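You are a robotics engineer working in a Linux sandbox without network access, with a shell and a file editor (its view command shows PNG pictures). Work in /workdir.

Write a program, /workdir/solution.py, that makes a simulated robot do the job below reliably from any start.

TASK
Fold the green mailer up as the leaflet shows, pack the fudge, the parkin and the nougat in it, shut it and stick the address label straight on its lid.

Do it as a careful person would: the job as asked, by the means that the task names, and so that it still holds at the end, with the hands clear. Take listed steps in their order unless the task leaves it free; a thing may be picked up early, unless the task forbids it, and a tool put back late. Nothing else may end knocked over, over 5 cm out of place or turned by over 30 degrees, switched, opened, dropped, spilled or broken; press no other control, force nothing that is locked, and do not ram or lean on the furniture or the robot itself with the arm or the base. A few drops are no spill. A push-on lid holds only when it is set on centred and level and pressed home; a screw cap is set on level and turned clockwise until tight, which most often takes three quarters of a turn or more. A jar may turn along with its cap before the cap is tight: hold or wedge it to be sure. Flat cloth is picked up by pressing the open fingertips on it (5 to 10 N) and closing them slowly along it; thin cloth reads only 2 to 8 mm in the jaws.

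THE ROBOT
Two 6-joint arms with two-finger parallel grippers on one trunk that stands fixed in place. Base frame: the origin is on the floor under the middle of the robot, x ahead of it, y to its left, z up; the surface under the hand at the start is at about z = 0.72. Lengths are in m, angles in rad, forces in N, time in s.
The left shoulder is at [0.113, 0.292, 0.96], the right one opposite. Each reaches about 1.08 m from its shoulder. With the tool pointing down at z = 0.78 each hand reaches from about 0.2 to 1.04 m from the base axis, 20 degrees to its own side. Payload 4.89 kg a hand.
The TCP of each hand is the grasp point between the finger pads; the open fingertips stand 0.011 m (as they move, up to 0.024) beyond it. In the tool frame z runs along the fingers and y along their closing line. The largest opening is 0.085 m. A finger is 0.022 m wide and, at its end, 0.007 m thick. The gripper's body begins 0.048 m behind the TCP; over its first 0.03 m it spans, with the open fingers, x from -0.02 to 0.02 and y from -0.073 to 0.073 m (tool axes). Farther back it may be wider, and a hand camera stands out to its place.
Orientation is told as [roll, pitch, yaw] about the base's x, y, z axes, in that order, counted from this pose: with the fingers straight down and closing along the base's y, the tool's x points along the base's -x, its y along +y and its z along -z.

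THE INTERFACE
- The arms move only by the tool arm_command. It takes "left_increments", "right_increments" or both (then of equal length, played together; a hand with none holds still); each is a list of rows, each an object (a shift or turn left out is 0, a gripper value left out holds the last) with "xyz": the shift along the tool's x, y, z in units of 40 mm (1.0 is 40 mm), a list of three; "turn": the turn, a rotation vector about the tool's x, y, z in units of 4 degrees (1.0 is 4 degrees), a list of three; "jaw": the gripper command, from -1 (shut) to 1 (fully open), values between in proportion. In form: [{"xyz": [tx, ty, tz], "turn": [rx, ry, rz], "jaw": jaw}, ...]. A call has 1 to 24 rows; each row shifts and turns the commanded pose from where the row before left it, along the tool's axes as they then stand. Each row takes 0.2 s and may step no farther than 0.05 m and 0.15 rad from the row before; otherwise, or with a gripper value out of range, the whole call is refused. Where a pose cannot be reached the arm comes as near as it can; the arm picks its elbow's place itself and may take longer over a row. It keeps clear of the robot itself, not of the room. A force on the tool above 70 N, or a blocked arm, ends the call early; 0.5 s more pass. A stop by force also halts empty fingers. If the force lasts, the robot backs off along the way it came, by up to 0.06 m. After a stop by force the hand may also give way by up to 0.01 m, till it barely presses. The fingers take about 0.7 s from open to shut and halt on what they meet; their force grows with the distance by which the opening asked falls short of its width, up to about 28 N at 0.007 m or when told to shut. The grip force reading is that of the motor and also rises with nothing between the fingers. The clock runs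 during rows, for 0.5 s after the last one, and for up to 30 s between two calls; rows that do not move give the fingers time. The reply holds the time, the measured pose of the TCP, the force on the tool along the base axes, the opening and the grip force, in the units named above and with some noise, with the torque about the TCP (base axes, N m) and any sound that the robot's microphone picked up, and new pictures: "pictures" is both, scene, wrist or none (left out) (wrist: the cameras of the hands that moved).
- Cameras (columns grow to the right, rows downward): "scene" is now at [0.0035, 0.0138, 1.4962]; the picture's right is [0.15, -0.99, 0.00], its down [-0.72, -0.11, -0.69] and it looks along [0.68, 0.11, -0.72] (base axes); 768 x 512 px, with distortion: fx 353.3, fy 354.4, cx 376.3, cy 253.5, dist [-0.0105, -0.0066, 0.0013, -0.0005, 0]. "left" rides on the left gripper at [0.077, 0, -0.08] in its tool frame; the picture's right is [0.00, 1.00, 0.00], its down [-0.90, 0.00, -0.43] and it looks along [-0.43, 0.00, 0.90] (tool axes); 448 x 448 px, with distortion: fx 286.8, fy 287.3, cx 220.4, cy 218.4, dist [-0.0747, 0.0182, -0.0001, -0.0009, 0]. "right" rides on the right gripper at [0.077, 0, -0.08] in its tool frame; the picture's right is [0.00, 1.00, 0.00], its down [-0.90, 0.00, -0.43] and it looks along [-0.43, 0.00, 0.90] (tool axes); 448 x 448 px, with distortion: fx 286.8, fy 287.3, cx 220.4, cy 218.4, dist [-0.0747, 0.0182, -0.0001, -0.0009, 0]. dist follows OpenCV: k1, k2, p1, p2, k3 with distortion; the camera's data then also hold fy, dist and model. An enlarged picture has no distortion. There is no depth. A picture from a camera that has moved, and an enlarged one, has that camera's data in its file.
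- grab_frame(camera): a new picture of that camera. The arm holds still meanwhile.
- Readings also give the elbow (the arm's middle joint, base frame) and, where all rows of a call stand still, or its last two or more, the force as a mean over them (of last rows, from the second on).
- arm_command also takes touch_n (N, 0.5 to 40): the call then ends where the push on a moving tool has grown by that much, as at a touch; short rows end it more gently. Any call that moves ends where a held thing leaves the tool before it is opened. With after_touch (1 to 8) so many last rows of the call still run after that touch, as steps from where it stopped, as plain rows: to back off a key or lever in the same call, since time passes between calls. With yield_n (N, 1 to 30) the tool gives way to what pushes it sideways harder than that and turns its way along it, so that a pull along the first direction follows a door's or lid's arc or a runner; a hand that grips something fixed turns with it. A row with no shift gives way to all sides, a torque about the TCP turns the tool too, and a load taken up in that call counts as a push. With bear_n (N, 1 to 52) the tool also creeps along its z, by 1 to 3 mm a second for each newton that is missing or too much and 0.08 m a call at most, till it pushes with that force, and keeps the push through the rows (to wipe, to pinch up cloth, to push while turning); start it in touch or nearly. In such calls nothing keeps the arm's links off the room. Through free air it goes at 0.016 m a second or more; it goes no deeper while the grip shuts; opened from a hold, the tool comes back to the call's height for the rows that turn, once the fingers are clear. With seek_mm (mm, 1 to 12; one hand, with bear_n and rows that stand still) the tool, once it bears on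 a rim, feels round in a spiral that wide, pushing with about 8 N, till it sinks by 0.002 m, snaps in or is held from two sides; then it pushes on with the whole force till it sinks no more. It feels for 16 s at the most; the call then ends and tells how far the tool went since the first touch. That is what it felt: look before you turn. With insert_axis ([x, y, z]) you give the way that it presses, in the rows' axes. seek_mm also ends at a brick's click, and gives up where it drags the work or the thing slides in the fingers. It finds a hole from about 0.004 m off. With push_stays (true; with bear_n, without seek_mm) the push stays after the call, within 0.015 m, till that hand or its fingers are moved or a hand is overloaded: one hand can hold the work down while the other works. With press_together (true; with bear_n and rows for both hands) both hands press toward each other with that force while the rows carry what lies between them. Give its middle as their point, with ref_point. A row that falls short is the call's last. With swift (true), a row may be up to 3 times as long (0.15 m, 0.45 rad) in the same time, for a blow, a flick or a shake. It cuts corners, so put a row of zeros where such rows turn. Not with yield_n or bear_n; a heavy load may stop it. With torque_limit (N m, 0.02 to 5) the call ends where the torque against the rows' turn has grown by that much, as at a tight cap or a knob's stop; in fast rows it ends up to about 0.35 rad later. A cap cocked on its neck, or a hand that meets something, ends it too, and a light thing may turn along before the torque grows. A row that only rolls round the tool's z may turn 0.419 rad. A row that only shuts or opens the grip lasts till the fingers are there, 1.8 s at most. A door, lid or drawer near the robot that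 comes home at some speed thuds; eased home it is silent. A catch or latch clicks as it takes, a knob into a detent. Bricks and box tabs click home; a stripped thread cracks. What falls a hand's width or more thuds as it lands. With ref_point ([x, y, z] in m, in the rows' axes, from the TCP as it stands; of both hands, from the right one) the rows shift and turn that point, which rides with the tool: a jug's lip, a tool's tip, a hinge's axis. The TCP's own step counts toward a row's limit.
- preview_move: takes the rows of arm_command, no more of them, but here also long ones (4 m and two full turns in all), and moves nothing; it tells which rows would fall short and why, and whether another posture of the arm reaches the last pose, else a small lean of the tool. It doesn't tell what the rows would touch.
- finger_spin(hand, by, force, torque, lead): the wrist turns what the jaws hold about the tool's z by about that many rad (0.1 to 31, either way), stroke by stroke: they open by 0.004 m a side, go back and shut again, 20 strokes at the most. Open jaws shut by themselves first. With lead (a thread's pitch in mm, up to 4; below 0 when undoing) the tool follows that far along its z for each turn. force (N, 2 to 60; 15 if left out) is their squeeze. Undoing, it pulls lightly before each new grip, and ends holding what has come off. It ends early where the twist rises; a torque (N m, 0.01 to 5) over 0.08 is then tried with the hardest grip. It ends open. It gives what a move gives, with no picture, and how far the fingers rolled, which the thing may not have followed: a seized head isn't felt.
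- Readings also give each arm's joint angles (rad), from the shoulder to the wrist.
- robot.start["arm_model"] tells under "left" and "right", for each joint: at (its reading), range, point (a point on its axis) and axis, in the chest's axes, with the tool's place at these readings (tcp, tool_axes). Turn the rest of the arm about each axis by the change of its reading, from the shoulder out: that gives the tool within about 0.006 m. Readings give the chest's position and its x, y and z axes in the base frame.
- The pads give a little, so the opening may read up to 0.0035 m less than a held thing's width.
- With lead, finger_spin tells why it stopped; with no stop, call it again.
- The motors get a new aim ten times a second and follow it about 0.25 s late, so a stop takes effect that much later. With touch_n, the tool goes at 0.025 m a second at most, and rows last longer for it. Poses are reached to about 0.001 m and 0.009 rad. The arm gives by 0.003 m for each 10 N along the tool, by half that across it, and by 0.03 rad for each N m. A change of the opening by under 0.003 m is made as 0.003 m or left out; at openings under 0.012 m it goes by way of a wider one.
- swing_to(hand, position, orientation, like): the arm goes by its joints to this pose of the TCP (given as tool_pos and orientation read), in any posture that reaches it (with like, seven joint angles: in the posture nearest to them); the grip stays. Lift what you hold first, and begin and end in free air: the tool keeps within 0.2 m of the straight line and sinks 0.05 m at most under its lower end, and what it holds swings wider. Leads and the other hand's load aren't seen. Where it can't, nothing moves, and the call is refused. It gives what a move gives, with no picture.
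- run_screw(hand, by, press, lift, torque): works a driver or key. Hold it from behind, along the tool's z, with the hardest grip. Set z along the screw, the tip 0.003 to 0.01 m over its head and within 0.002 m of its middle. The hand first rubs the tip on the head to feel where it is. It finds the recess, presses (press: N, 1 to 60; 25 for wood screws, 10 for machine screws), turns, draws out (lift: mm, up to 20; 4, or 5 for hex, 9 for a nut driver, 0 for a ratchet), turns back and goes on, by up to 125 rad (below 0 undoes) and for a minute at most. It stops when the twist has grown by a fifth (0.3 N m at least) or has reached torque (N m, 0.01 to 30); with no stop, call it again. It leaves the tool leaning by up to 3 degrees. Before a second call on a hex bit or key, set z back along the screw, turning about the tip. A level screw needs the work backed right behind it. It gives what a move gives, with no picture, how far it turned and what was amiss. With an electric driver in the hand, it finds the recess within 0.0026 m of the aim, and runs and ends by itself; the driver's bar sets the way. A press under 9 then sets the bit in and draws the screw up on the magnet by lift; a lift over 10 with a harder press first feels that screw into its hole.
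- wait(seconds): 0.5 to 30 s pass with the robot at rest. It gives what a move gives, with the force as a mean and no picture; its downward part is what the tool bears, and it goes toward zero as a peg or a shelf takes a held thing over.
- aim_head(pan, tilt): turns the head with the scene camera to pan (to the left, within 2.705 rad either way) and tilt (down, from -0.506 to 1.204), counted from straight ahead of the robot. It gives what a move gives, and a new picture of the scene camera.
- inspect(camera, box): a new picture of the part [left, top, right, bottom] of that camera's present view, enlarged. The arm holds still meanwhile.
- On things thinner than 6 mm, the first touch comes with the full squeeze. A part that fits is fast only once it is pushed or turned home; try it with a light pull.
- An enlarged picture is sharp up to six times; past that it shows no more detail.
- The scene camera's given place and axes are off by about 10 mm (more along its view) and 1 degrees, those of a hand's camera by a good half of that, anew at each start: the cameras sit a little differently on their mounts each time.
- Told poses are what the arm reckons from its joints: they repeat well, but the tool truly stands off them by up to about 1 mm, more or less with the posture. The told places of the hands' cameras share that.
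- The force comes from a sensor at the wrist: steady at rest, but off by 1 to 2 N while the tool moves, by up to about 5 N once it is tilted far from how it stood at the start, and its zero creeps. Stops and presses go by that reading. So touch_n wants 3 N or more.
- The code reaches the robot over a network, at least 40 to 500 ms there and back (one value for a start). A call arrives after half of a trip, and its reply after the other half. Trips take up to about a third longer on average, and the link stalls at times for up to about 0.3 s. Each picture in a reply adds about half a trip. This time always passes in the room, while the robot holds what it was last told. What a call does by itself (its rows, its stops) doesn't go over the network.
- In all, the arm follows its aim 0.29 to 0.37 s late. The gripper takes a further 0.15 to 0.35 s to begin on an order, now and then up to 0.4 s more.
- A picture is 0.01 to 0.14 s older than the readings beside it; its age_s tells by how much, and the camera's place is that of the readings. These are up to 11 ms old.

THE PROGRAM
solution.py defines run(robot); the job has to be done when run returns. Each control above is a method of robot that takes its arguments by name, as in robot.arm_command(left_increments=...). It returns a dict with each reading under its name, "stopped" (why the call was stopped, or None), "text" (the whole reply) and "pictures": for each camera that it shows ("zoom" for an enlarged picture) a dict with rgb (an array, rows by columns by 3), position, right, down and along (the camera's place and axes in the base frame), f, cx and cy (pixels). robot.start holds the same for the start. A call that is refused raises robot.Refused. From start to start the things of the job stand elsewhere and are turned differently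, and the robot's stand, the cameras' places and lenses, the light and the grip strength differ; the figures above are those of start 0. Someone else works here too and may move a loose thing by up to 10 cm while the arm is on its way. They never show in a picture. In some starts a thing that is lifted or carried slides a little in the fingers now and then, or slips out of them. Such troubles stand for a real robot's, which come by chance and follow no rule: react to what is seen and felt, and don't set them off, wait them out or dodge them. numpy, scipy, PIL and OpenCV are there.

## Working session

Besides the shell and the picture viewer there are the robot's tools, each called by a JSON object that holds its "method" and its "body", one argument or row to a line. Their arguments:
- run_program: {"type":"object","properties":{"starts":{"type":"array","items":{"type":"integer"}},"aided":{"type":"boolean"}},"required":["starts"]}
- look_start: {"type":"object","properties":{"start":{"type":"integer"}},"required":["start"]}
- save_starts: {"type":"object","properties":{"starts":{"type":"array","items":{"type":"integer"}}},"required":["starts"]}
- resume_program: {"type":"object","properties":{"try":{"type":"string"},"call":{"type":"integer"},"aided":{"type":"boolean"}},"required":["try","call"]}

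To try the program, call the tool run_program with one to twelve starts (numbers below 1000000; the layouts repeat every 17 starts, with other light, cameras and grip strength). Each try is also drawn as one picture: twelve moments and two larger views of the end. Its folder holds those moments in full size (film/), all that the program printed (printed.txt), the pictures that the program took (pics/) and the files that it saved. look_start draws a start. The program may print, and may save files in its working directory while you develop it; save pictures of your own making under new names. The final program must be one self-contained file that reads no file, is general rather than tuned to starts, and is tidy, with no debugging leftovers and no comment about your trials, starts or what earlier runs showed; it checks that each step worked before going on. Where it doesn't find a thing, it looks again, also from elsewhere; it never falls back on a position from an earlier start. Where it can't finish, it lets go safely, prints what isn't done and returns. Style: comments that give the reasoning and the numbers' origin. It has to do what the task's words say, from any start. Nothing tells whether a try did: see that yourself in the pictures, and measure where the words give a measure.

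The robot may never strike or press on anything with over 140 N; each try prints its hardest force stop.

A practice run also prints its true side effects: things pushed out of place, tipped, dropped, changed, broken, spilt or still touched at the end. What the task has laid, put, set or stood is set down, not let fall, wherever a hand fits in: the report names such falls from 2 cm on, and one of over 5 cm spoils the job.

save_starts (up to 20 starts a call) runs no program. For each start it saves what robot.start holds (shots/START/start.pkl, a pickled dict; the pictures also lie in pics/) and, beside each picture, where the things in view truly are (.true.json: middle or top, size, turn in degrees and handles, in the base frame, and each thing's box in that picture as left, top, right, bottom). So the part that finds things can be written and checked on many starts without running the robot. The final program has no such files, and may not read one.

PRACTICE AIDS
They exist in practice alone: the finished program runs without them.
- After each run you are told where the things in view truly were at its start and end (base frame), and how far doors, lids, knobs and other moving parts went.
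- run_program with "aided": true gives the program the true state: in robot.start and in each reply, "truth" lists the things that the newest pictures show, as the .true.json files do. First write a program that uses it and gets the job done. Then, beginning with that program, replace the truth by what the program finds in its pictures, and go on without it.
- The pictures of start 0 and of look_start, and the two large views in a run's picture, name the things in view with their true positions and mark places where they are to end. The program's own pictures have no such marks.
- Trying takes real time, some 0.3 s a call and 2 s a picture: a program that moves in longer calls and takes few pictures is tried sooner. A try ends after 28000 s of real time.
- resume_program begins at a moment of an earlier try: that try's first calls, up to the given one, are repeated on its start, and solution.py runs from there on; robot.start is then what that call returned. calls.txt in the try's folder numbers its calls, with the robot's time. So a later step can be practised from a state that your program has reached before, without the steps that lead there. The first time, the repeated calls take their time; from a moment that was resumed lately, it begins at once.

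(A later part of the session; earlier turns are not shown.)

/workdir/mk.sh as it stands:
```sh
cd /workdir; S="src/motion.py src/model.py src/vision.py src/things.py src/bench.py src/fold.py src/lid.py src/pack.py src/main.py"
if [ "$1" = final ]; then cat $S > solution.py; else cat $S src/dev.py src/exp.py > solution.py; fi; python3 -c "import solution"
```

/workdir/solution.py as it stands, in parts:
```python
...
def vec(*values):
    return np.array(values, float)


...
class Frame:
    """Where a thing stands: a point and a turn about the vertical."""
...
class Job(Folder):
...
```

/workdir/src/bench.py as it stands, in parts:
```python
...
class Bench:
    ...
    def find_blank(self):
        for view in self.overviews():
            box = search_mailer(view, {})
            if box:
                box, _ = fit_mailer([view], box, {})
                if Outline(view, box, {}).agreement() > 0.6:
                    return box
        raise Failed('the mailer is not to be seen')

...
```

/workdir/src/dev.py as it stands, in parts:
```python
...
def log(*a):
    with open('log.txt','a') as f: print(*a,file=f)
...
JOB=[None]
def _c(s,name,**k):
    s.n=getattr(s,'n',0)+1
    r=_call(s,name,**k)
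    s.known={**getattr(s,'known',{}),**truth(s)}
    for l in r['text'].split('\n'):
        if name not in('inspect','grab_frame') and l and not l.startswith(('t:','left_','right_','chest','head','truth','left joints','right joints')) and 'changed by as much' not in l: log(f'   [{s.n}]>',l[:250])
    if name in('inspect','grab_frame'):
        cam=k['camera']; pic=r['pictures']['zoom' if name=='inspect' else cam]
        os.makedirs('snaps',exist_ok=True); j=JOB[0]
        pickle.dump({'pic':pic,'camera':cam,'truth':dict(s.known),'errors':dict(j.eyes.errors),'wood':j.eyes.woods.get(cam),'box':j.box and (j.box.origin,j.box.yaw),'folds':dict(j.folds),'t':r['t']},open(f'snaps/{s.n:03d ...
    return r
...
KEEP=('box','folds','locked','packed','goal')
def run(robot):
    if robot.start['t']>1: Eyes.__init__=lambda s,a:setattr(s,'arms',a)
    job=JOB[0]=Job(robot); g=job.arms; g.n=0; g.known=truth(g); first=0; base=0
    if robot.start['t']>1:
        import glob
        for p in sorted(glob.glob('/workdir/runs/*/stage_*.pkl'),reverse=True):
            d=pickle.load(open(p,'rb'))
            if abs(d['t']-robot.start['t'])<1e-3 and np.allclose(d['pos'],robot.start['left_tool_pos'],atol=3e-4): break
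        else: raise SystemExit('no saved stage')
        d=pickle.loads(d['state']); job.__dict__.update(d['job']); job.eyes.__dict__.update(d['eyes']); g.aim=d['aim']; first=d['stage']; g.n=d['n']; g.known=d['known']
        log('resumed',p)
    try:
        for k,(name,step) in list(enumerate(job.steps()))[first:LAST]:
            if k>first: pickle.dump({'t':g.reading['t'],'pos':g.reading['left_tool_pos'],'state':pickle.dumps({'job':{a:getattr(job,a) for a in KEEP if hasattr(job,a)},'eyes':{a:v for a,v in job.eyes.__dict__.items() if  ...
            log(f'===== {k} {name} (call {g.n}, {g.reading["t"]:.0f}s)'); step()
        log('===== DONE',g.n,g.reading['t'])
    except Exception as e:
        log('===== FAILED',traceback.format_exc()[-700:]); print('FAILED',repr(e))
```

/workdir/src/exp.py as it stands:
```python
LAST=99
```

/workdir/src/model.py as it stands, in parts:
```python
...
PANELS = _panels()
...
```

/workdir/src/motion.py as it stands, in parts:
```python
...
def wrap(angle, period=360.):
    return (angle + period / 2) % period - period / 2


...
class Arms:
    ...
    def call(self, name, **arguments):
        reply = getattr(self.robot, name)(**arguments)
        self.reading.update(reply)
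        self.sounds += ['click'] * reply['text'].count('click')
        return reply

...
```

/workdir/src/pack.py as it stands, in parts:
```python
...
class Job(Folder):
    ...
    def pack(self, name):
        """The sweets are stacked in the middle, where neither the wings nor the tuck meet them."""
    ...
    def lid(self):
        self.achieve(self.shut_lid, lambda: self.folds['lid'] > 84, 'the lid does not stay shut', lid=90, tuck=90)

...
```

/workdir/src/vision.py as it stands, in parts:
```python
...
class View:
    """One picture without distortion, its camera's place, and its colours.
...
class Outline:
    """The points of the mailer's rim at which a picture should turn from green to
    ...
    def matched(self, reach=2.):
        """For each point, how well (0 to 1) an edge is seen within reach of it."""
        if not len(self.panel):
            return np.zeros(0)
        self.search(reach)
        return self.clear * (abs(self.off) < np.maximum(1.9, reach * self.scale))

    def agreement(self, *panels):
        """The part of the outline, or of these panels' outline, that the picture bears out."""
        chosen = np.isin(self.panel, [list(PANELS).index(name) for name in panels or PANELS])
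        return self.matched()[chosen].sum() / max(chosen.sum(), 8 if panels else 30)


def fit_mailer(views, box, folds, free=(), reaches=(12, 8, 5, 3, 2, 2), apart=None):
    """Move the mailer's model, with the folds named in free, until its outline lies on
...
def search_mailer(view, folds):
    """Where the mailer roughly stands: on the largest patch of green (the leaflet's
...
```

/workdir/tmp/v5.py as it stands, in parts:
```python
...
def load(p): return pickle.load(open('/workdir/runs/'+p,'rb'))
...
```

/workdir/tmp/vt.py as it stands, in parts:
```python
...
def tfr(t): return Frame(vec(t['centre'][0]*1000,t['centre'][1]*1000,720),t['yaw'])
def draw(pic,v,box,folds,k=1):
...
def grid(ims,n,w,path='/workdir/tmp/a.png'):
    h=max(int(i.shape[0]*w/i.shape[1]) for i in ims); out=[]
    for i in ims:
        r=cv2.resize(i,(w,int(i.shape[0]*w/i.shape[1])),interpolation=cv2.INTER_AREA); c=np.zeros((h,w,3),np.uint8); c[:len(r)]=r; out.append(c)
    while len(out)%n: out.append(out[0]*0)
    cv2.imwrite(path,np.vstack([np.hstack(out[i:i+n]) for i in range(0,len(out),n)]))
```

```bash
cd /workdir/tmp && cat > p3.py <<'E'
from vt import *
ims=[]
for s in range(37):
    st=pickle.load(open(f'/workdir/shots/{s}/start.pkl','rb'))
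    T={t['name']:t for t in json.load(open(f'/workdir/shots/{s}/pics/000_scene.true.json'))['things']}
    v=View(st['pictures']['scene'],'scene',np.zeros(6)); b=search_mailer(v,{}); b2,_=fit_mailer([v],b,{}); o=Outline(v,b2,{}); t=tfr(T['green mailer'])
    print(s,(b2.origin-t.origin).round(),round(wrap(b2.yaw-t.yaw),1),round(o.agreement(),2),len(o.panel),v.wood.round(2))
    if o.agreement()<0.8: ims.append(draw(st['pictures']['scene'],v,b2,{},2))
if ims: grid(ims[:4],2,900)
E
python3 p3.py
```

```text
0 [-7.  5.  0.] 1.3 0.99 310 [ 0.26 -0.47  4.77]
1 [ -7. -13.   0.] -1.4 0.48 312 [ 0.31 -0.53  4.82]
2 [ 1. -1.  0.] 1.0 0.89 311 [ 0.39 -0.55  4.77]
3 [-11.  20.   0.] 0.1 0.74 311 [ 0.26 -0.52  4.88]
4 [-3. -6.  0.] 0.2 0.98 295 [ 0.51 -0.65  4.66]
5 [ 14. -14.   0.] -0.0 0.98 286 [ 0.25 -0.47  4.78]
6 [-17. -12.   0.] 0.4 0.81 312 [ 0.3  -0.55  4.77]
7 [-15.  -5.   0.] -1.0 0.98 312 [ 0.31 -0.53  4.69]
8 [-15.  -0.   0.] 1.0 0.98 312 [ 0.34 -0.58  4.67]
9 [-34.   4.   0.] -0.4 0.94 312 [ 0.27 -0.47  4.75]
10 [ 9. 34.  0.] 1.1 0.92 311 [ 0.32 -0.5   4.86]
11 [ 3. -2.  0.] 1.2 0.99 310 [ 0.35 -0.66  4.55]
12 [4. 0. 0.] 0.4 0.98 312 [ 0.27 -0.51  4.82]
13 [15.  2.  0.] 0.0 0.99 307 [ 0.29 -0.52  4.8 ]
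14 [-7. 20.  0.] 1.1 0.99 303 [ 0.25 -0.4   4.74]
15 [-6. -5.  0.] -0.1 0.99 299 [ 0.26 -0.53  4.76]
16 [-6.  3.  0.] -0.3 0.99 310 [ 0.25 -0.52  4.58]
17 [-24.  15.   0.] 0.1 0.65 307 [ 0.32 -0.5   4.88]
18 [12. -8.  0.] -0.3 0.84 311 [ 0.24 -0.37  4.95]
19 [-13.   5.   0.] 0.9 0.68 307 [ 0.26 -0.46  4.83]
20 [ -3. -16.   0.] 0.1 0.91 311 [ 0.25 -0.47  4.81]
21 [-4. -1.  0.] -0.8 0.67 299 [ 0.26 -0.42  4.79]
22 [-12. -15.   0.] -0.4 0.98 307 [ 0.39 -0.64  4.72]
23 [17. -6.  0.] 0.7 0.98 311 [ 0.32 -0.56  4.79]
24 [23. 15.  0.] -1.4 0.78 311 [ 0.23 -0.44  4.87]
25 [-23.  -9.   0.] -1.1 0.62 312 [ 0.3  -0.53  4.86]
26 [ 38. -12.   0.] 0.4 0.69 284 [ 0.3  -0.55  4.75]
27 [-11. -11.   0.] -1.0 0.98 311 [ 0.34 -0.54  4.83]
28 [18.  5.  0.] 0.5 0.92 310 [ 0.29 -0.57  4.69]
29 [ 0. -1.  0.] -0.1 0.98 312 [ 0.27 -0.57  4.85]
30 [ 21. -23.   0.] -0.3 0.98 310 [ 0.29 -0.48  4.83]
31 [-13. -12.   0.] 0.2 0.73 294 [ 0.36 -0.65  4.71]
32 [-4.  4.  0.] -0.9 0.77 310 [ 0.33 -0.61  4.85]
33 [-13.   8.   0.] 0.4 0.9 310 [ 0.23 -0.5   4.7 ]
34 [11.  2.  0.] -0.1 0.99 305 [ 0.31 -0.58  4.88]
35 [-2. 19.  0.] 0.5 0.81 311 [ 0.33 -0.49  4.93]
36 [16.  2.  0.] 0.5 0.98 311 [ 0.29 -0.48  4.9 ]
```

```bash
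cd /workdir && python3 - <<'E'
p='/workdir/src/vision.py'; s=open(p).read()
s=s.replace('''    def agreement(self, *panels):
        """The part of the outline, or of these panels' outline, that the picture bears out."""
        chosen = np.isin(self.panel, [list(PANELS).index(name) for name in panels or PANELS])
        return self.matched()[chosen].sum() / max(chosen.sum(), 8 if panels else 30)
''','''    def agreement(self, reach=2.):
        """The part of the outline that the picture bears out."""
        return self.matched(reach).sum() / max(len(self.panel), 30)
''')
open(p,'w').write(s)
p='/workdir/src/bench.py'; s=open(p).read()
s=s.replace("if Outline(view, box, {}).agreement() > 0.6:","if Outline(view, box, {}).agreement(12) > 0.7:    # loosely: the camera's error is not known yet")
open(p,'w').write(s)
E
sh mk.sh final; cd tmp; python3 p2.py 0 34
```

```text
 0 goal [480.   0.] room 36 front 32 ('left', 1) goal: way: drag left 1 36 f[20] p[31] n[22] L[10, 712, 814, 828][180, 0] 1.3s
 1 goal [480.   0.] room 47 front 32 ('left', -1) goal: way: drag left 1 47 f[36] p[53] n[26] L[37, 932, 632, 555][180, 0] 0.9s
 2 goal [480.   0.] room 55 front 32 ('right', 1) goal: way: drag right 1 55 f[8] p[14] n[32, 39, 744] L[13, 957, 927, 611][180, 0] 1.7s
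 3 goal [480.  70.] room 35 front 32 ('left', -1) goal:p way: drag left 1 35 f[27] p[34] n[27] L[39, 1051, 743, 394][180, 0] 1.6s
 4 goal [480.   0.] room 29 front 32 ('left', -1) goal:fn way: drag right 1 29 f[7] p[8] n[6, 699, 702] L[17, 685, 703, 1207][180, 0] 1.1s
 5 goal [480.   0.] room 0 front -1000 () shift [-120.   -3.    0.] 2 goal:fn way:fn drag right 1 0 f[14] p[14] n[15] L[28, 726, 633, 664][180, 0] 1.6s
 6 goal [480. 110.] room 25 front 32 ('right', 1) goal: way: drag left 1 25 f[34] p[42] n[41] L[22, 912, 631, 907][180, 0] 1.8s
 7 goal [480.   0.] room 36 front 30 ('right', 1) goal: way: drag right 1 36 f[17] p[24] n[23, 711, 711, 703] L[29, 642, 698, 581][180, 0] 1.3s
 8 goal [480.   0.] room 43 front 32 ('left', 1) goal: way: drag right 1 43 f[25] p[24] n[27] L[9, 1041, 642, 783][180, 0] 1.6s
 9 goal [480.   0.] room 43 front 32 ('left', 1) goal: way: drag left 1 43 f[38] p[43] n[42] L[417, 45, 356, 605][180, 0] 1.1s
10 goal [485.   0.] room 35 front 32 ('right', 1) goal: way: drag right 1 35 f[41] p[42] n[23, 92] L[32, 514, 649, 700][180, 0] 1.0s
11 goal [480.   0.] room 35 front 32 ('left', -1) goal: way: drag left 1 35 f[6] p[9] n[5, 400, 459] L[10, 581, 771, 769][180, 0] 1.4s
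12 goal [480.   0.] room 28 front 32 ('left', 1) goal:f way: drag right 1 28 f[3] p[1] n[5] L[1, 726, 640, 668][180, 0] 1.8s
13 goal [480.   0.] room 35 front 32 ('left', -1) goal: way: drag left 1 35 f[11] p[8] n[10] L[7, 771, 515, 721][180, 0] 1.2s
14 goal [480.  50.] room 25 front 32 ('left', 1) goal:f way: drag left 1 25 f[21] p[26] n[29] L[14, 638, 705, 849][180, 0] 1.2s
15 goal [480.  70.] room 0 front 32 ('right', 1) goal:f way:f drag right 1 0 f[13] p[19] n[14] L[9, 322, 601, 681][180, 0] 1.3s
16 goal [480. 140.] room 35 front 32 ('right', 1) goal: way: drag left 1 35 f[8] p[12] n[9] L[5, 695, 751, 785][180, 0] 1.2s
17 goal [480.   0.] room 35 front 32 ('left', -1) goal: way: drag right 1 35 f[59, 34] p[45] n[16] L[40, 825, 752, 357][180, 0] 1.4s
18 goal [480.   0.] room 40 front 32 ('left', -1) goal: way: drag left 1 40 f[10] p[19] n[10] L[3, 652, 936, 622][180, 0] 0.9s
19 goal [480.   0.] room 11 front 32 ('right', 1) goal: way: drag right 1 11 f[19] p[28] n[26] L[573, 32, 590, 434][180, 0] 1.9s
20 goal [480.  20.] room 39 front 32 ('left', -1) goal: way: drag left 1 39 f[29] p[29] n[33, 516] L[14, 1030, 706, 981][180, 0] 1.6s
21 goal [480.   0.] room 25 front 32 ('left', -1) goal:fn way: drag right 1 25 f[12] p[21] n[17] L[24, 911, 672, 1186][180, 0] 1.1s
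22 goal [480.   0.] room 0 front -1000 () shift [-120.    3.    0.] 3 goal:fn way:fn drag right 1 0 f[18] p[30] n[22] L[18, 805, 217, 638][180, 0] 1.4s
23 goal [480. 120.] room 34 front 32 ('right', 1) goal: way: drag left 1 34 f[12] p[14] n[13, 567] L[20, 571, 715, 635][180, 0] 1.3s
24 goal [480.   0.] room 86 front 32 ('right', 1) goal: way: drag right 1 86 f[46] p[62, 50] n[39] L[22, 306, 319, 723][180, 0] 1.0s
25 goal [480.   0.] room 27 front 32 ('left', -1) goal: way: drag right 1 27 f[20] p[43, 16] n[21] L[39, 331, 770, 797][180, 0] 1.8s
26 goal [480.   0.] room 36 front 32 ('left', 1) goal: way: drag left 1 36 f[42] p[41] n[49] L[58, 623, 698, 824][180, 0] 0.9s
27 goal [480.   0.] room 40 front 32 ('right', -1) goal: way: drag right 1 40 f[20] p[50, 24] n[6] L[21, 631, 804, 460][180, 0] 0.9s
28 goal [480.   0.] room 45 front 32 ('left', 1) goal: way: drag left 1 45 f[22] p[22] n[29] L[22, 595, 773, 775][180, 0] 1.2s
29 goal [480.   0.] room 25 front 32 ('left', -1) goal:f way: drag right 1 25 f[3] p[2] n[1] L[5, 717, 639, 664][180, 0] 1.4s
30 goal [480.   0.] room 38 front 32 ('left', -1) goal: way: drag left 1 38 f[33] p[32] n[34] L[29, 494, 697, 541][180, 0] 1.0s
31 goal [480.  30.] room 10 front 31 ('left', 1) goal:f way:f drag right 1 10 f[25] p[33] n[25, 337] L[20, 1016, 232, 595][180, 0] 1.0s
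32 goal [480.  90.] room 0 front 32 ('right', -1) goal:f way:f drag right 1 0 f[1] p[11] n[4] L[25, 605, 688, 793][180, 0] 1.1s
33 goal [480. 150.] room 36 front 32 ('right', 1) goal: way: drag left 1 36 f[24] p[35] n[34] L[18, 308, 686, 263][180, 0] 1.1s
```

```bash
cd /workdir && echo "LAST=3" > src/exp.py && sh mk.sh
(top -b -d 40 -n 5 | grep -A5 "PID" > tmp/top.txt &)
```

```text
(no output)
```

{"method": "run_program", "body": {
  "starts": [18,22,23],
  "aided": true
}}

```text
start 18: the program ran to its end; ended at 3 s after 2 calls; force stops 0; side effects: none; picture: runs/049_start18/film.png
truly, at the start (base frame, m): green mailer middle [0.591, 0.23, 0.721], turned 142.0 degrees; fudge middle [0.977, 0.325, 0.728], turned -167.0 degrees; green mailer inside top [0.588, 0.226, 0.723], turned 142.0 degrees; parkin middle [0.944, 0.507, 0.728], turned 41.0 degrees; nougat middle [0.79, 0.374, 0.728], turned -149.0 degrees; address label middle [0.805, -0.281, 0.795], turned -122.0 degrees; green mailer left lid wing middle [0.562, -0.002, 0.721], turned to 0.0 degrees (shut 90.0, open 0.0); green mailer right front ear middle [0.55, 0.387, 0.721], turned to -0.0 degrees (shut 90.0, open 0.0); green mailer right inner wall middle [0.418, 0.364, 0.721], turned to 0.0 degrees (shut 90.0, open 0.0); green mailer right wall top middle [0.449, 0.34, 0.721], turned to 0.0 degrees (shut 90.0, open 0.0); green mailer right outer wall middle [0.48, 0.316, 0.721], turned to 0.0 degrees (shut 90.0, open 0.0); green mailer tuck flap middle [0.41, -0.003, 0.721], turned to -0.0 degrees (shut 90.0, open 0.0); green mailer lid middle [0.468, 0.072, 0.721], turned to 0.0 degrees (shut 90.0, open 0.0); green mailer left back ear middle [0.631, 0.072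, 0.721], turned to 0.0 degrees (shut 90.0, open 0.0); green mailer front wall middle [0.652, 0.309, 0.721], turned to 0.0 degrees (shut 90.0, open 0.0); green mailer right back ear middle [0.428, 0.23, 0.721], turned to 0.0 degrees (shut 90.0, open 0.0)
truly, at the end (base frame, m): green mailer middle [0.591, 0.23, 0.721], turned 142.0 degrees; fudge middle [0.977, 0.325, 0.728], turned -167.0 degrees; green mailer inside top [0.588, 0.226, 0.723], turned 142.0 degrees; parkin middle [0.944, 0.507, 0.728], turned 41.0 degrees; nougat middle [0.79, 0.374, 0.728], turned -149.0 degrees; address label middle [0.805, -0.281, 0.795], turned -122.0 degrees; green mailer right inner wall middle [0.418, 0.364, 0.721], turned to 0.0 degrees (shut 90.0, open 0.0); green mailer right wall top middle [0.449, 0.34, 0.721], turned to 0.0 degrees (shut 90.0, open 0.0); green mailer right front ear middle [0.55, 0.387, 0.721], turned to -0.0 degrees (shut 90.0, open 0.0); green mailer right outer wall middle [0.48, 0.316, 0.721], turned to 0.0 degrees (shut 90.0, open 0.0); green mailer right back ear middle [0.428, 0.23, 0.721], turned to 0.0 degrees (shut 90.0, open 0.0)
truly, parts that move: green mailer left lid wing turns from 90 (shut) to 0 (open) degrees: 0 at the start, 0 to 0 on the way, 0 at the end; green mailer right front ear turns from 90 (shut) to 0 (open) degrees: -0 at the start, -0 to -0 on the way, -0 at the end; green mailer right inner wall turns from 90 (shut) to 0 (open) degrees: 0 at the start, 0 to 0 on the way, 0 at the end; green mailer right wall top turns from 90 (shut) to 0 (open) degrees: 0 at the start, 0 to 0 on the way, 0 at the end; green mailer right outer wall turns from 90 (shut) to 0 (open) degrees: 0 at the start, 0 to 0 on the way, 0 at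 the end; green mailer tuck flap turns from 90 (shut) to 0 (open) degrees: -0 at the start, -0 to -0 on the way, -0 at the end; green mailer lid turns from 90 (shut) to 0 (open) degrees: 0 at the start, 0 to 0 on the way, 0 at the end; green mailer left back ear turns from 90 (shut) to 0 (open) degrees: 0 at the start, 0 to 0 on the way, 0 at the end
FAILED KeyError('t')

start 22: the program ran to its end; ended at 3 s after 2 calls; force stops 0; side effects: none; picture: runs/049_start22/film.png
truly, at the start (base frame, m): green mailer middle [0.822, -0.105, 0.721], turned 100.0 degrees; fudge middle [0.54, 0.13, 0.728], turned 91.0 degrees; green mailer inside top [0.818, -0.106, 0.723], turned 100.0 degrees; parkin middle [0.801, 0.267, 0.728], turned 141.0 degrees; nougat middle [0.652, 0.203, 0.728], turned -138.0 degrees; address label middle [0.763, -0.472, 0.795], turned -52.0 degrees; green mailer left lid wing middle [0.645, -0.256, 0.721], turned to 0.0 degrees (shut 90.0, open 0.0); green mailer right inner wall middle [0.786, 0.111, 0.721], turned to 0.0 degrees (shut 90.0, open 0.0); green mailer left back ear middle [0.746, -0.249, 0.721], turned to 0.0 degrees (shut 90.0, open 0.0); label feeder middle [0.793, -0.45, 0.757], turned -52.0 degrees; green mailer right wall top middle [0.792, 0.072, 0.721], turned to 0.0 degrees (shut 90.0, open 0.0); green mailer lid middle [0.626, -0.138, 0.721], turned to -0.0 degrees (shut 90.0, open 0.0); green mailer right back ear middle [0.703, 0.005, 0.721], turned to 0.0 degrees (shut 90.0, open 0.0); green mailer back wall middle [0.723, -0.122, 0.721], turned to -0.0 degrees (shut 90.0, open 0.0); green mailer right lid wing middle [0.605, -0.021, 0.721], turned to 0.0 degrees (shut 90.0, open 0.0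); green mailer tuck flap middle [0.532, -0.154, 0.721], turned to -0.0 degrees (shut 90.0, open 0.0)
truly, at the end (base frame, m): green mailer middle [0.822, -0.105, 0.721], turned 100.0 degrees; fudge middle [0.54, 0.13, 0.728], turned 91.0 degrees; green mailer inside top [0.818, -0.106, 0.723], turned 100.0 degrees; parkin middle [0.801, 0.267, 0.728], turned 141.0 degrees; nougat middle [0.652, 0.203, 0.728], turned -138.0 degrees; address label middle [0.763, -0.472, 0.795], turned -52.0 degrees
truly, parts that move: green mailer left lid wing turns from 90 (shut) to 0 (open) degrees: 0 at the start, 0 to 0 on the way, 0 at the end; green mailer right inner wall turns from 90 (shut) to 0 (open) degrees: 0 at the start, 0 to 0 on the way, 0 at the end; green mailer left back ear turns from 90 (shut) to 0 (open) degrees: 0 at the start, 0 to 0 on the way, 0 at the end; green mailer right wall top turns from 90 (shut) to 0 (open) degrees: 0 at the start, 0 to 0 on the way, 0 at the end; green mailer lid turns from 90 (shut) to 0 (open) degrees: -0 at the start, -0 to -0 on the way, -0 at the end; green mailer right back ear turns from 90 (shut) to 0 (open) degrees: 0 at the start, 0 to 0 on the way, 0 at the end; green mailer back wall turns from 90 (shut) to 0 (open) degrees: -0 at the start, -0 to -0 on the way, -0 at the end; green mailer right lid wing turns from 90 (shut) to 0 (open) degrees: 0 at the start, 0 to 0 on the way, 0 at the end
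FAILED KeyError('t')

start 23: the program ran to its end; ended at 5 s after 2 calls; force stops 0; side effects: none; picture: runs/049_start23/film.png
truly, at the start (base frame, m): green mailer middle [0.613, 0.027, 0.721], turned 59.0 degrees; fudge middle [0.707, 0.342, 0.728], turned 169.0 degrees; green mailer inside top [0.609, 0.029, 0.723], turned 59.0 degrees; parkin middle [0.7, 0.5, 0.728], turned -179.0 degrees; nougat middle [0.849, 0.387, 0.728], turned 131.0 degrees; address label middle [0.631, -0.26, 0.795], turned -119.0 degrees; green mailer left front ear middle [0.632, -0.134, 0.721], turned to -0.0 degrees (shut 90.0, open 0.0); green mailer front wall middle [0.699, -0.024, 0.721], turned to 0.0 degrees (shut 90.0, open 0.0); green mailer left outer wall middle [0.541, -0.093, 0.721], turned to 0.0 degrees (shut 90.0, open 0.0); green mailer left wall top middle [0.52, -0.127, 0.721], turned to 0.0 degrees (shut 90.0, open 0.0); label feeder middle [0.664, -0.277, 0.757], turned -119.0 degrees; green mailer left inner wall middle [0.5, -0.161, 0.721], turned to 0.0 degrees (shut 90.0, open 0.0); green mailer left back ear middle [0.461, -0.033, 0.721], turned to 0.0 degrees (shut 90.0, open 0.0); green mailer back wall middle [0.526, 0.079, 0.721], turned to -0.0 degrees (shut 90.0, open 0.0); green mailer right lid wing middle [0.502, 0.232, 0.721], turned to 0.0 degrees (shut 90.0, open 0.0); green mailer right front ear middle [0.764, 0.087, 0.721], turned to -0.0 degrees (shut 90.0, open 0.0)
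truly, at the end (base frame, m): green mailer middle [0.613, 0.027, 0.721], turned 59.0 degrees; fudge middle [0.707, 0.342, 0.728], turned 169.0 degrees; green mailer inside top [0.609, 0.029, 0.723], turned 59.0 degrees; parkin middle [0.7, 0.5, 0.728], turned -179.0 degrees; nougat middle [0.849, 0.387, 0.728], turned 131.0 degrees; address label middle [0.631, -0.26, 0.795], turned -119.0 degrees; green mailer right lid wing middle [0.502, 0.232, 0.721], turned to 0.0 degrees (shut 90.0, open 0.0)
truly, parts that move: green mailer left front ear turns from 90 (shut) to 0 (open) degrees: -0 at the start, -0 to -0 on the way, -0 at the end; green mailer front wall turns from 90 (shut) to 0 (open) degrees: 0 at the start, 0 to 0 on the way, 0 at the end; green mailer left outer wall turns from 90 (shut) to 0 (open) degrees: 0 at the start, 0 to 0 on the way, 0 at the end; green mailer left wall top turns from 90 (shut) to 0 (open) degrees: 0 at the start, 0 to 0 on the way, 0 at the end; green mailer left inner wall turns from 90 (shut) to 0 (open) degrees: 0 at the start, 0 to 0 on the way, 0 at the end; green mailer left back ear turns from 90 (shut) to 0 (open) degrees: 0 at the start, 0 to 0 on the way, 0 at the end; green mailer back wall turns from 90 (shut) to 0 (open) degrees: -0 at the start, -0 to -0 on the way, -0 at the end; green mailer right lid wing turns from 90 (shut) to 0 (open) degrees: 0 at the start, 0 to 0 on the way, 0 at the end
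FAILED KeyError('t')
```

```bash
cd /workdir; cat tmp/top.txt | head -20; ls -la --time-style=full-iso runs/04[89]*/log.txt runs/05*/log.txt
```

```text
-rw-r--r-- 1 agent agent 912 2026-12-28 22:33:00.156432883 +0000 runs/049_start18/log.txt
-rw-r--r-- 1 agent agent 912 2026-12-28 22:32:58.888432829 +0000 runs/049_start22/log.txt
-rw-r--r-- 1 agent agent 913 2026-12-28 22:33:01.628432945 +0000 runs/049_start23/log.txtls: cannot access 'runs/05*/log.txt': No such file or directory
```

```bash
cd /workdir && python3 - <<'E'
p='/workdir/src/dev.py'; s=open(p).read()
s=s.replace("'t':r['t']},open","'t':s.reading['t']},open")
s=s.replace("            if k>first: pickle.dump(","            if k>first: save(job,k)\n            if 0: pickle.dump(")
a=s.index("            if 0: pickle.dump("); b=s.index("\n",a)
body=s[a:b].replace("            if 0: ","    ")
s=s[:a]+s[b+1:]
s=s.replace("def run(robot):\n    if robot","def save(job,k):\n    g=job.arms; g.call('wait',seconds=0.5)\n"+body+"\ndef run(robot):\n    if robot")
s=s.replace("        log('===== DONE'","        save(job,k+1); log('===== DONE'")
open(p,'w').write(s)
E
sh mk.sh; tail -22 src/dev.py; (top -b -d 40 -n 5 | grep -A6 "PID" > tmp/top.txt &)
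```

```text
KEEP=('box','folds','locked','packed','goal')
def save(job,k):
    g=job.arms; g.call('wait',seconds=0.5)
    pickle.dump({'t':g.reading['t'],'pos':g.reading['left_tool_pos'],'state':pickle.dumps({'job':{a:getattr(job,a) for a in KEEP if hasattr(job,a)},'eyes':{a:v for a,v in job.eyes.__dict__.items() if a!='arms'},'aim':g.aim,'stage':k,'n':g.n,'known':g.known})},open(f'stage_{k:02d}_call{g.n}.pkl','wb'))
def run(robot):
    if robot.start['t']>1: Eyes.__init__=lambda s,a:setattr(s,'arms',a)
    job=JOB[0]=Job(robot); g=job.arms; g.n=0; g.known=truth(g); first=0; base=0
    if robot.start['t']>1:
        import glob
        for p in sorted(glob.glob('/workdir/runs/*/stage_*.pkl'),reverse=True):
            d=pickle.load(open(p,'rb'))
            if abs(d['t']-robot.start['t'])<1e-3 and np.allclose(d['pos'],robot.start['left_tool_pos'],atol=3e-4): break
        else: raise SystemExit('no saved stage')
        d=pickle.loads(d['state']); job.__dict__.update(d['job']); job.eyes.__dict__.update(d['eyes']); g.aim=d['aim']; first=d['stage']; g.n=d['n']; g.known=d['known']
        log('resumed',p)
    try:
        for k,(name,step) in list(enumerate(job.steps()))[first:LAST]:
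            if k>first: save(job,k)
            log(f'===== {k} {name} (call {g.n}, {g.reading["t"]:.0f}s)'); step()
        save(job,k+1); log('===== DONE',g.n,g.reading['t'])
    except Exception as e:
        log('===== FAILED',traceback.format_exc()[-700:]); print('FAILED',repr(e))
```

{"method": "run_program", "body": {
  "starts": [18,22,23],
  "aided": true
}}

```text
start 18: the program ran to its end; ended at 33 s after 15 calls; force stops 0; side effects: none; picture: runs/050_start18/film.png
truly, at the start (base frame, m): green mailer middle [0.591, 0.23, 0.721], turned 142.0 degrees; fudge middle [0.977, 0.325, 0.728], turned -167.0 degrees; green mailer inside top [0.588, 0.226, 0.723], turned 142.0 degrees; parkin middle [0.944, 0.507, 0.728], turned 41.0 degrees; nougat middle [0.79, 0.374, 0.728], turned -149.0 degrees; address label middle [0.805, -0.281, 0.795], turned -122.0 degrees; green mailer left lid wing middle [0.562, -0.002, 0.721], turned to 0.0 degrees (shut 90.0, open 0.0); green mailer right front ear middle [0.55, 0.387, 0.721], turned to -0.0 degrees (shut 90.0, open 0.0); green mailer right inner wall middle [0.418, 0.364, 0.721], turned to 0.0 degrees (shut 90.0, open 0.0); green mailer right wall top middle [0.449, 0.34, 0.721], turned to 0.0 degrees (shut 90.0, open 0.0); green mailer right outer wall middle [0.48, 0.316, 0.721], turned to 0.0 degrees (shut 90.0, open 0.0); green mailer tuck flap middle [0.41, -0.003, 0.721], turned to -0.0 degrees (shut 90.0, open 0.0); green mailer lid middle [0.468, 0.072, 0.721], turned to 0.0 degrees (shut 90.0, open 0.0); green mailer left back ear middle [0.631, 0.072, 0.721], turned to 0.0 degrees (shut 90.0, open 0.0); green mailer front wall middle [0.652, 0.309, 0.721], turned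 to 0.0 degrees (shut 90.0, open 0.0); green mailer right back ear middle [0.428, 0.23, 0.721], turned to 0.0 degrees (shut 90.0, open 0.0)
truly, at the end (base frame, m): green mailer middle [0.591, 0.23, 0.721], turned 142.0 degrees; fudge middle [0.977, 0.325, 0.728], turned -167.0 degrees; green mailer inside top [0.588, 0.226, 0.723], turned 142.0 degrees; parkin middle [0.944, 0.507, 0.728], turned 41.0 degrees; nougat middle [0.79, 0.374, 0.728], turned -149.0 degrees; address label middle [0.805, -0.281, 0.795], turned -122.0 degrees; green mailer right inner wall middle [0.418, 0.364, 0.721], turned to 0.0 degrees (shut 90.0, open 0.0); green mailer right wall top middle [0.449, 0.34, 0.721], turned to 0.0 degrees (shut 90.0, open 0.0); green mailer right front ear middle [0.55, 0.387, 0.721], turned to -0.0 degrees (shut 90.0, open 0.0); green mailer right outer wall middle [0.48, 0.316, 0.721], turned to 0.0 degrees (shut 90.0, open 0.0); green mailer right back ear middle [0.428, 0.23, 0.721], turned to 0.0 degrees (shut 90.0, open 0.0)
truly, parts that move: green mailer left lid wing turns from 90 (shut) to 0 (open) degrees: 0 at the start, 0 to 0 on the way, 0 at the end; green mailer right front ear turns from 90 (shut) to 0 (open) degrees: -0 at the start, -0 to -0 on the way, -0 at the end; green mailer right inner wall turns from 90 (shut) to 0 (open) degrees: 0 at the start, 0 to 0 on the way, 0 at the end; green mailer right wall top turns from 90 (shut) to 0 (open) degrees: 0 at the start, 0 to 0 on the way, 0 at the end; green mailer right outer wall turns from 90 (shut) to 0 (open) degrees: 0 at the start, 0 to 0 on the way, 0 at the end; green mailer tuck flap turns from 90 (shut) to 0 (open) degrees: -0 at the start, -0 to -0 on the way, -0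 at the end; green mailer lid turns from 90 (shut) to 0 (open) degrees: 0 at the start, 0 to 0 on the way, 0 at the end; green mailer left back ear turns from 90 (shut) to 0 (open) degrees: 0 at the start, 0 to 0 on the way, 0 at the end
FAILED PicklingError("Can't pickle <class '<run_path>.Frame'>: import of module '<run_path>' failed")

start 22: the program ran to its end; ended at 33 s after 15 calls; force stops 0; side effects: none; picture: runs/050_start22/film.png
truly, at the start (base frame, m): green mailer middle [0.822, -0.105, 0.721], turned 100.0 degrees; fudge middle [0.54, 0.13, 0.728], turned 91.0 degrees; green mailer inside top [0.818, -0.106, 0.723], turned 100.0 degrees; parkin middle [0.801, 0.267, 0.728], turned 141.0 degrees; nougat middle [0.652, 0.203, 0.728], turned -138.0 degrees; address label middle [0.763, -0.472, 0.795], turned -52.0 degrees; green mailer left lid wing middle [0.645, -0.256, 0.721], turned to 0.0 degrees (shut 90.0, open 0.0); green mailer right inner wall middle [0.786, 0.111, 0.721], turned to 0.0 degrees (shut 90.0, open 0.0); green mailer left back ear middle [0.746, -0.249, 0.721], turned to 0.0 degrees (shut 90.0, open 0.0); label feeder middle [0.793, -0.45, 0.757], turned -52.0 degrees; green mailer right wall top middle [0.792, 0.072, 0.721], turned to 0.0 degrees (shut 90.0, open 0.0); green mailer lid middle [0.626, -0.138, 0.721], turned to -0.0 degrees (shut 90.0, open 0.0); green mailer right back ear middle [0.703, 0.005, 0.721], turned to 0.0 degrees (shut 90.0, open 0.0); green mailer back wall middle [0.723, -0.122, 0.721], turned to -0.0 degrees (shut 90.0, open 0.0); green mailer right lid wing middle [0.605, -0.021, 0.721], turned to 0.0 degrees (shut 90.0, open 0.0); green mailer tuck flap middle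 [0.532, -0.154, 0.721], turned to -0.0 degrees (shut 90.0, open 0.0)
truly, at the end (base frame, m): green mailer middle [0.822, -0.105, 0.721], turned 100.0 degrees; fudge middle [0.54, 0.13, 0.728], turned 91.0 degrees; green mailer inside top [0.818, -0.106, 0.723], turned 100.0 degrees; parkin middle [0.801, 0.267, 0.728], turned 141.0 degrees; nougat middle [0.652, 0.203, 0.728], turned -138.0 degrees; address label middle [0.763, -0.472, 0.795], turned -52.0 degrees
truly, parts that move: green mailer left lid wing turns from 90 (shut) to 0 (open) degrees: 0 at the start, 0 to 0 on the way, 0 at the end; green mailer right inner wall turns from 90 (shut) to 0 (open) degrees: 0 at the start, 0 to 0 on the way, 0 at the end; green mailer left back ear turns from 90 (shut) to 0 (open) degrees: 0 at the start, 0 to 0 on the way, 0 at the end; green mailer right wall top turns from 90 (shut) to 0 (open) degrees: 0 at the start, 0 to 0 on the way, 0 at the end; green mailer lid turns from 90 (shut) to 0 (open) degrees: -0 at the start, -0 to -0 on the way, -0 at the end; green mailer right back ear turns from 90 (shut) to 0 (open) degrees: 0 at the start, 0 to 0 on the way, 0 at the end; green mailer back wall turns from 90 (shut) to 0 (open) degrees: -0 at the start, -0 to -0 on the way, -0 at the end; green mailer right lid wing turns from 90 (shut) to 0 (open) degrees: 0 at the start, 0 to 0 on the way, 0 at the end
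FAILED PicklingError("Can't pickle <class '<run_path>.Frame'>: import of module '<run_path>' failed")

start 23: the program ran to its end; ended at 39 s after 15 calls; force stops 0; side effects: none; picture: runs/050_start23/film.png
truly, at the start (base frame, m): green mailer middle [0.613, 0.027, 0.721], turned 59.0 degrees; fudge middle [0.707, 0.342, 0.728], turned 169.0 degrees; green mailer inside top [0.609, 0.029, 0.723], turned 59.0 degrees; parkin middle [0.7, 0.5, 0.728], turned -179.0 degrees; nougat middle [0.849, 0.387, 0.728], turned 131.0 degrees; address label middle [0.631, -0.26, 0.795], turned -119.0 degrees; green mailer left front ear middle [0.632, -0.134, 0.721], turned to -0.0 degrees (shut 90.0, open 0.0); green mailer front wall middle [0.699, -0.024, 0.721], turned to 0.0 degrees (shut 90.0, open 0.0); green mailer left outer wall middle [0.541, -0.093, 0.721], turned to 0.0 degrees (shut 90.0, open 0.0); green mailer left wall top middle [0.52, -0.127, 0.721], turned to 0.0 degrees (shut 90.0, open 0.0); label feeder middle [0.664, -0.277, 0.757], turned -119.0 degrees; green mailer left inner wall middle [0.5, -0.161, 0.721], turned to 0.0 degrees (shut 90.0, open 0.0); green mailer left back ear middle [0.461, -0.033, 0.721], turned to 0.0 degrees (shut 90.0, open 0.0); green mailer back wall middle [0.526, 0.079, 0.721], turned to -0.0 degrees (shut 90.0, open 0.0); green mailer right lid wing middle [0.502, 0.232, 0.721], turned to 0.0 degrees (shut 90.0, open 0.0); green mailer right front ear middle [0.764, 0.087, 0.721], turned to -0.0 degrees (shut 90.0, open 0.0)
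truly, at the end (base frame, m): green mailer middle [0.613, 0.027, 0.721], turned 59.0 degrees; fudge middle [0.707, 0.342, 0.728], turned 169.0 degrees; green mailer inside top [0.609, 0.029, 0.723], turned 59.0 degrees; parkin middle [0.7, 0.5, 0.728], turned -179.0 degrees; nougat middle [0.849, 0.387, 0.728], turned 131.0 degrees; address label middle [0.631, -0.26, 0.795], turned -119.0 degrees; green mailer right lid wing middle [0.502, 0.232, 0.721], turned to 0.0 degrees (shut 90.0, open 0.0)
truly, parts that move: green mailer left front ear turns from 90 (shut) to 0 (open) degrees: -0 at the start, -0 to -0 on the way, -0 at the end; green mailer front wall turns from 90 (shut) to 0 (open) degrees: 0 at the start, 0 to 0 on the way, 0 at the end; green mailer left outer wall turns from 90 (shut) to 0 (open) degrees: 0 at the start, 0 to 0 on the way, 0 at the end; green mailer left wall top turns from 90 (shut) to 0 (open) degrees: 0 at the start, 0 to 0 on the way, 0 at the end; green mailer left inner wall turns from 90 (shut) to 0 (open) degrees: 0 at the start, 0 to 0 on the way, 0 at the end; green mailer left back ear turns from 90 (shut) to 0 (open) degrees: 0 at the start, 0 to 0 on the way, 0 at the end; green mailer back wall turns from 90 (shut) to 0 (open) degrees: -0 at the start, -0 to -0 on the way, -0 at the end; green mailer right lid wing turns from 90 (shut) to 0 (open) degrees: 0 at the start, 0 to 0 on the way, 0 at the end
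FAILED PicklingError("Can't pickle <class '<run_path>.Frame'>: import of module '<run_path>' failed")
```

```bash
cd /workdir; cat tmp/top.txt | head -10; ls -la --time-style=full-iso runs/05*/log.txt; cut -c1-250 runs/050_start18/log.txt
```

```text
-rw-r--r-- 1 agent agent 1788 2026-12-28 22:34:23.795085184 +0000 runs/050_start18/log.txt
-rw-r--r-- 1 agent agent 1799 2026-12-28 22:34:25.921919455 +0000 runs/050_start22/log.txt
-rw-r--r-- 1 agent agent 1776 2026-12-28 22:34:33.812436833 +0000 runs/050_start23/log.txt
===== 0 finding the mailer (call 0, 0s)
[1 3s] travel<park<overviews |l [399.5 520.1 300.4] e=[-0.6 0.1 0.4] F=[-0.2 -0.3 0.3] o=0.0 |r [ 400.2 -519.7 299.6] e=[ 0.2 0.2 -0.4] F=[0.1 0.2 0.5] o=0.0
[4 8s] travel<look_down<calibrate |l [565.3 174.8 279.2] e=[-0.6 -0.3 -0.8] F=[-0.2 0.1 0.1] o=85.2
[6 13s] travel<look_down<calibrate |l [565.4 175. 279.5] e=[-0.5 -0.1 -0.5] F=[-0.4 -0.2 0.1] o=85.2
[8 16s] travel<park<calibrate |l [398.8 519.9 299.9] e=[-1.2 -0.1 -0.1] F=[ 0.2 -0.2 0.3] o=0.0
[9 21s] travel<look_down<calibrate |r [566.2 175. 277.2] e=[ 0.3 -0.1 -2.8] F=[ 0.1 -0.1 0.6] o=85.2
[11 26s] travel<look_down<calibrate |r [566.1 174.7 277.7] e=[ 0.2 -0.4 -2.3] F=[0.3 0.1 0.5] o=85.2
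[13 31s] travel<park<calibrate |r [ 399.6 -520.3 299.6] e=[-0.4 -0.3 -0.4] F=[0.7 0. 0.1] o=0.0
** [14] calibrate: (('[591.1 229.6 720. ] 142.4', 'true-found [-0.1  0.4  1. ] -0.4 tilt 0'), {'scene': array([ -0.92,   1.18, -17.39,   0.17,   0.19,   0.49]), 'left': array([ -4.22,  -2.46, -11.31,   0.47,  -0.1 ,   0.25]), 'right': array([7.28, 5.
===== FAILED le "solution.py", line 1740, in save
    pickle.dump({'t':g.reading['t'],'pos':g.reading['left_tool_pos'],'state':pickle.dumps({'job':{a:getattr(job,a) for a in KEEP if hasattr(job,a)},'eyes':{a:v for a,v in job.eyes.__dict__.items() if a!='arms'},'aim':g.aim,'stage':k,'n':g.n,'known':g
                                                                             ~~~~~~~~~~~~^^^^^^^^^^^^^^^^^^^^^^^^^^^^^^^^^^^^^^^^^^^^^^^^^^^^^^^^^^^^^^^^^^^^^^^^^^^^^^^^^^^^^^^^^^^^^^^^^^^^^^^^^^^^^^^^^^^^^^^^^^^^^^^^^^^^^^^^^^^^^^^^^^^^^^^^^^^^^^^^^
_pickle.PicklingError: Can't pickle <class '<run_path>.Frame'>: import of module '<run_path>' failed
```

```bash
cd /workdir && python3 - <<'E'
p='/workdir/src/dev.py'; s=open(p).read()
s=s.replace("def save(job,k):",'''def flat(x):
    if isinstance(x,(Frame,Pose,View)): return ('@obj',type(x).__name__,flat(x.__dict__))
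    if isinstance(x,dict): return {k:flat(v) for k,v in x.items()}
    return x
def unflat(x):
    if isinstance(x,tuple) and len(x)==3 and isinstance(x[0],str) and x[0]=='@obj':
        o=object.__new__(globals()[x[1]]); o.__dict__.update(unflat(x[2])); return o
    if isinstance(x,dict): return {k:unflat(v) for k,v in x.items()}
    return x
def save(job,k):''')
a=s.index("    pickle.dump({'t':g.reading['t'],'pos'"); b=s.index("\n",a)
s=s[:a]+'''    eyes={a:v for a,v in job.eyes.__dict__.items() if a!='arms'}; sc=eyes['scene']=unflat(flat(eyes['scene']))
    for a in('red','blue','light','green','screened'): sc.__dict__.pop(a,0)
    state=flat({'job':{a:getattr(job,a) for a in KEEP if hasattr(job,a)},'eyes':eyes,'aim':g.aim,'stage':k,'n':g.n,'known':g.known})
    pickle.dump({'t':g.reading['t'],'pos':g.reading['left_tool_pos'],'state':state},open(f'stage_{k:02d}_call{g.n}.pkl','wb'))'''+s[b:]
s=s.replace("d=pickle.loads(d['state'])","d=unflat(d['state'])")
open(p,'w').write(s)
E
rm -f runs/050*/stage_*; echo "LAST=99" > src/exp.py; sh mk.sh; grep -h calibrate: runs/050*/log.txt | cut -c1-400; python3 - <<'E'
import sys,pickle,os; sys.path.insert(0,'/workdir'); os.chdir('/workdir/tmp')
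from solution import *
st=pickle.load(open('/workdir/shots/0/start.pkl','rb'))
class R:
    start=st
    def wait(**k): return st
j=JOB[0]=Job(R); j.box=Frame(vec(1,2,3),4); j.arms.n=0; j.arms.known={}
save(j,1); d=pickle.load(open('stage_01_call1.pkl','rb')); print(unflat(d['state'])['job'],unflat(d['state'])['aim']['left'])
E
```

```text
** [14] calibrate: (('[591.1 229.6 720. ] 142.4', 'true-found [-0.1  0.4  1. ] -0.4 tilt 0'), {'scene': array([ -0.92,   1.18, -17.39,   0.17,   0.19,   0.49]), 'left': array([ -4.22,  -2.46, -11.31,   0.47,  -0.1 ,   0.25]), 'right': array([7.28, 5.14, 6.46, 0.73, 0.06, 0.02])})
** [14] calibrate: (('[ 823.5 -103.6  720. ] 100.0', 'true-found [-1.5 -1.4  1. ] -0.0 tilt 0'), {'scene': array([ -8.12, -11.11,  -1.65,   0.12,   0.56,   0.14]), 'left': array([-2.04, -6.05, -4.25, -0.08, -0.07,  0.59]), 'right': array([-3.55, -1.54, -6.68,  0.08, -0.32,  0.87])})
** [14] calibrate: (('[613.5  27.3 720. ] 59.2', 'true-found [-0.5 -0.3  1. ] -0.2 tilt 0'), {'scene': array([ 0.73,  2.76, -8.98,  0.5 ,  0.45, -0.59]), 'left': array([-3.91,  5.4 ,  2.01, -0.74, -0.12,  0.41]), 'right': array([  5.6 ,  -2.79, -13.23,  -0.09,   0.08,   0.08])})
{'box': Frame(origin=array([1., 2., 3.]), yaw=4), 'folds': {}, 'locked': set(), 'packed': []} Pose(tcp=array([ 470.2,  443.5, 1007.6]), yaw=np.float64(0.11459155902615592), lean=array([ 0.00022918, -0.11459133,  0.        ]), opening=85.0)
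```

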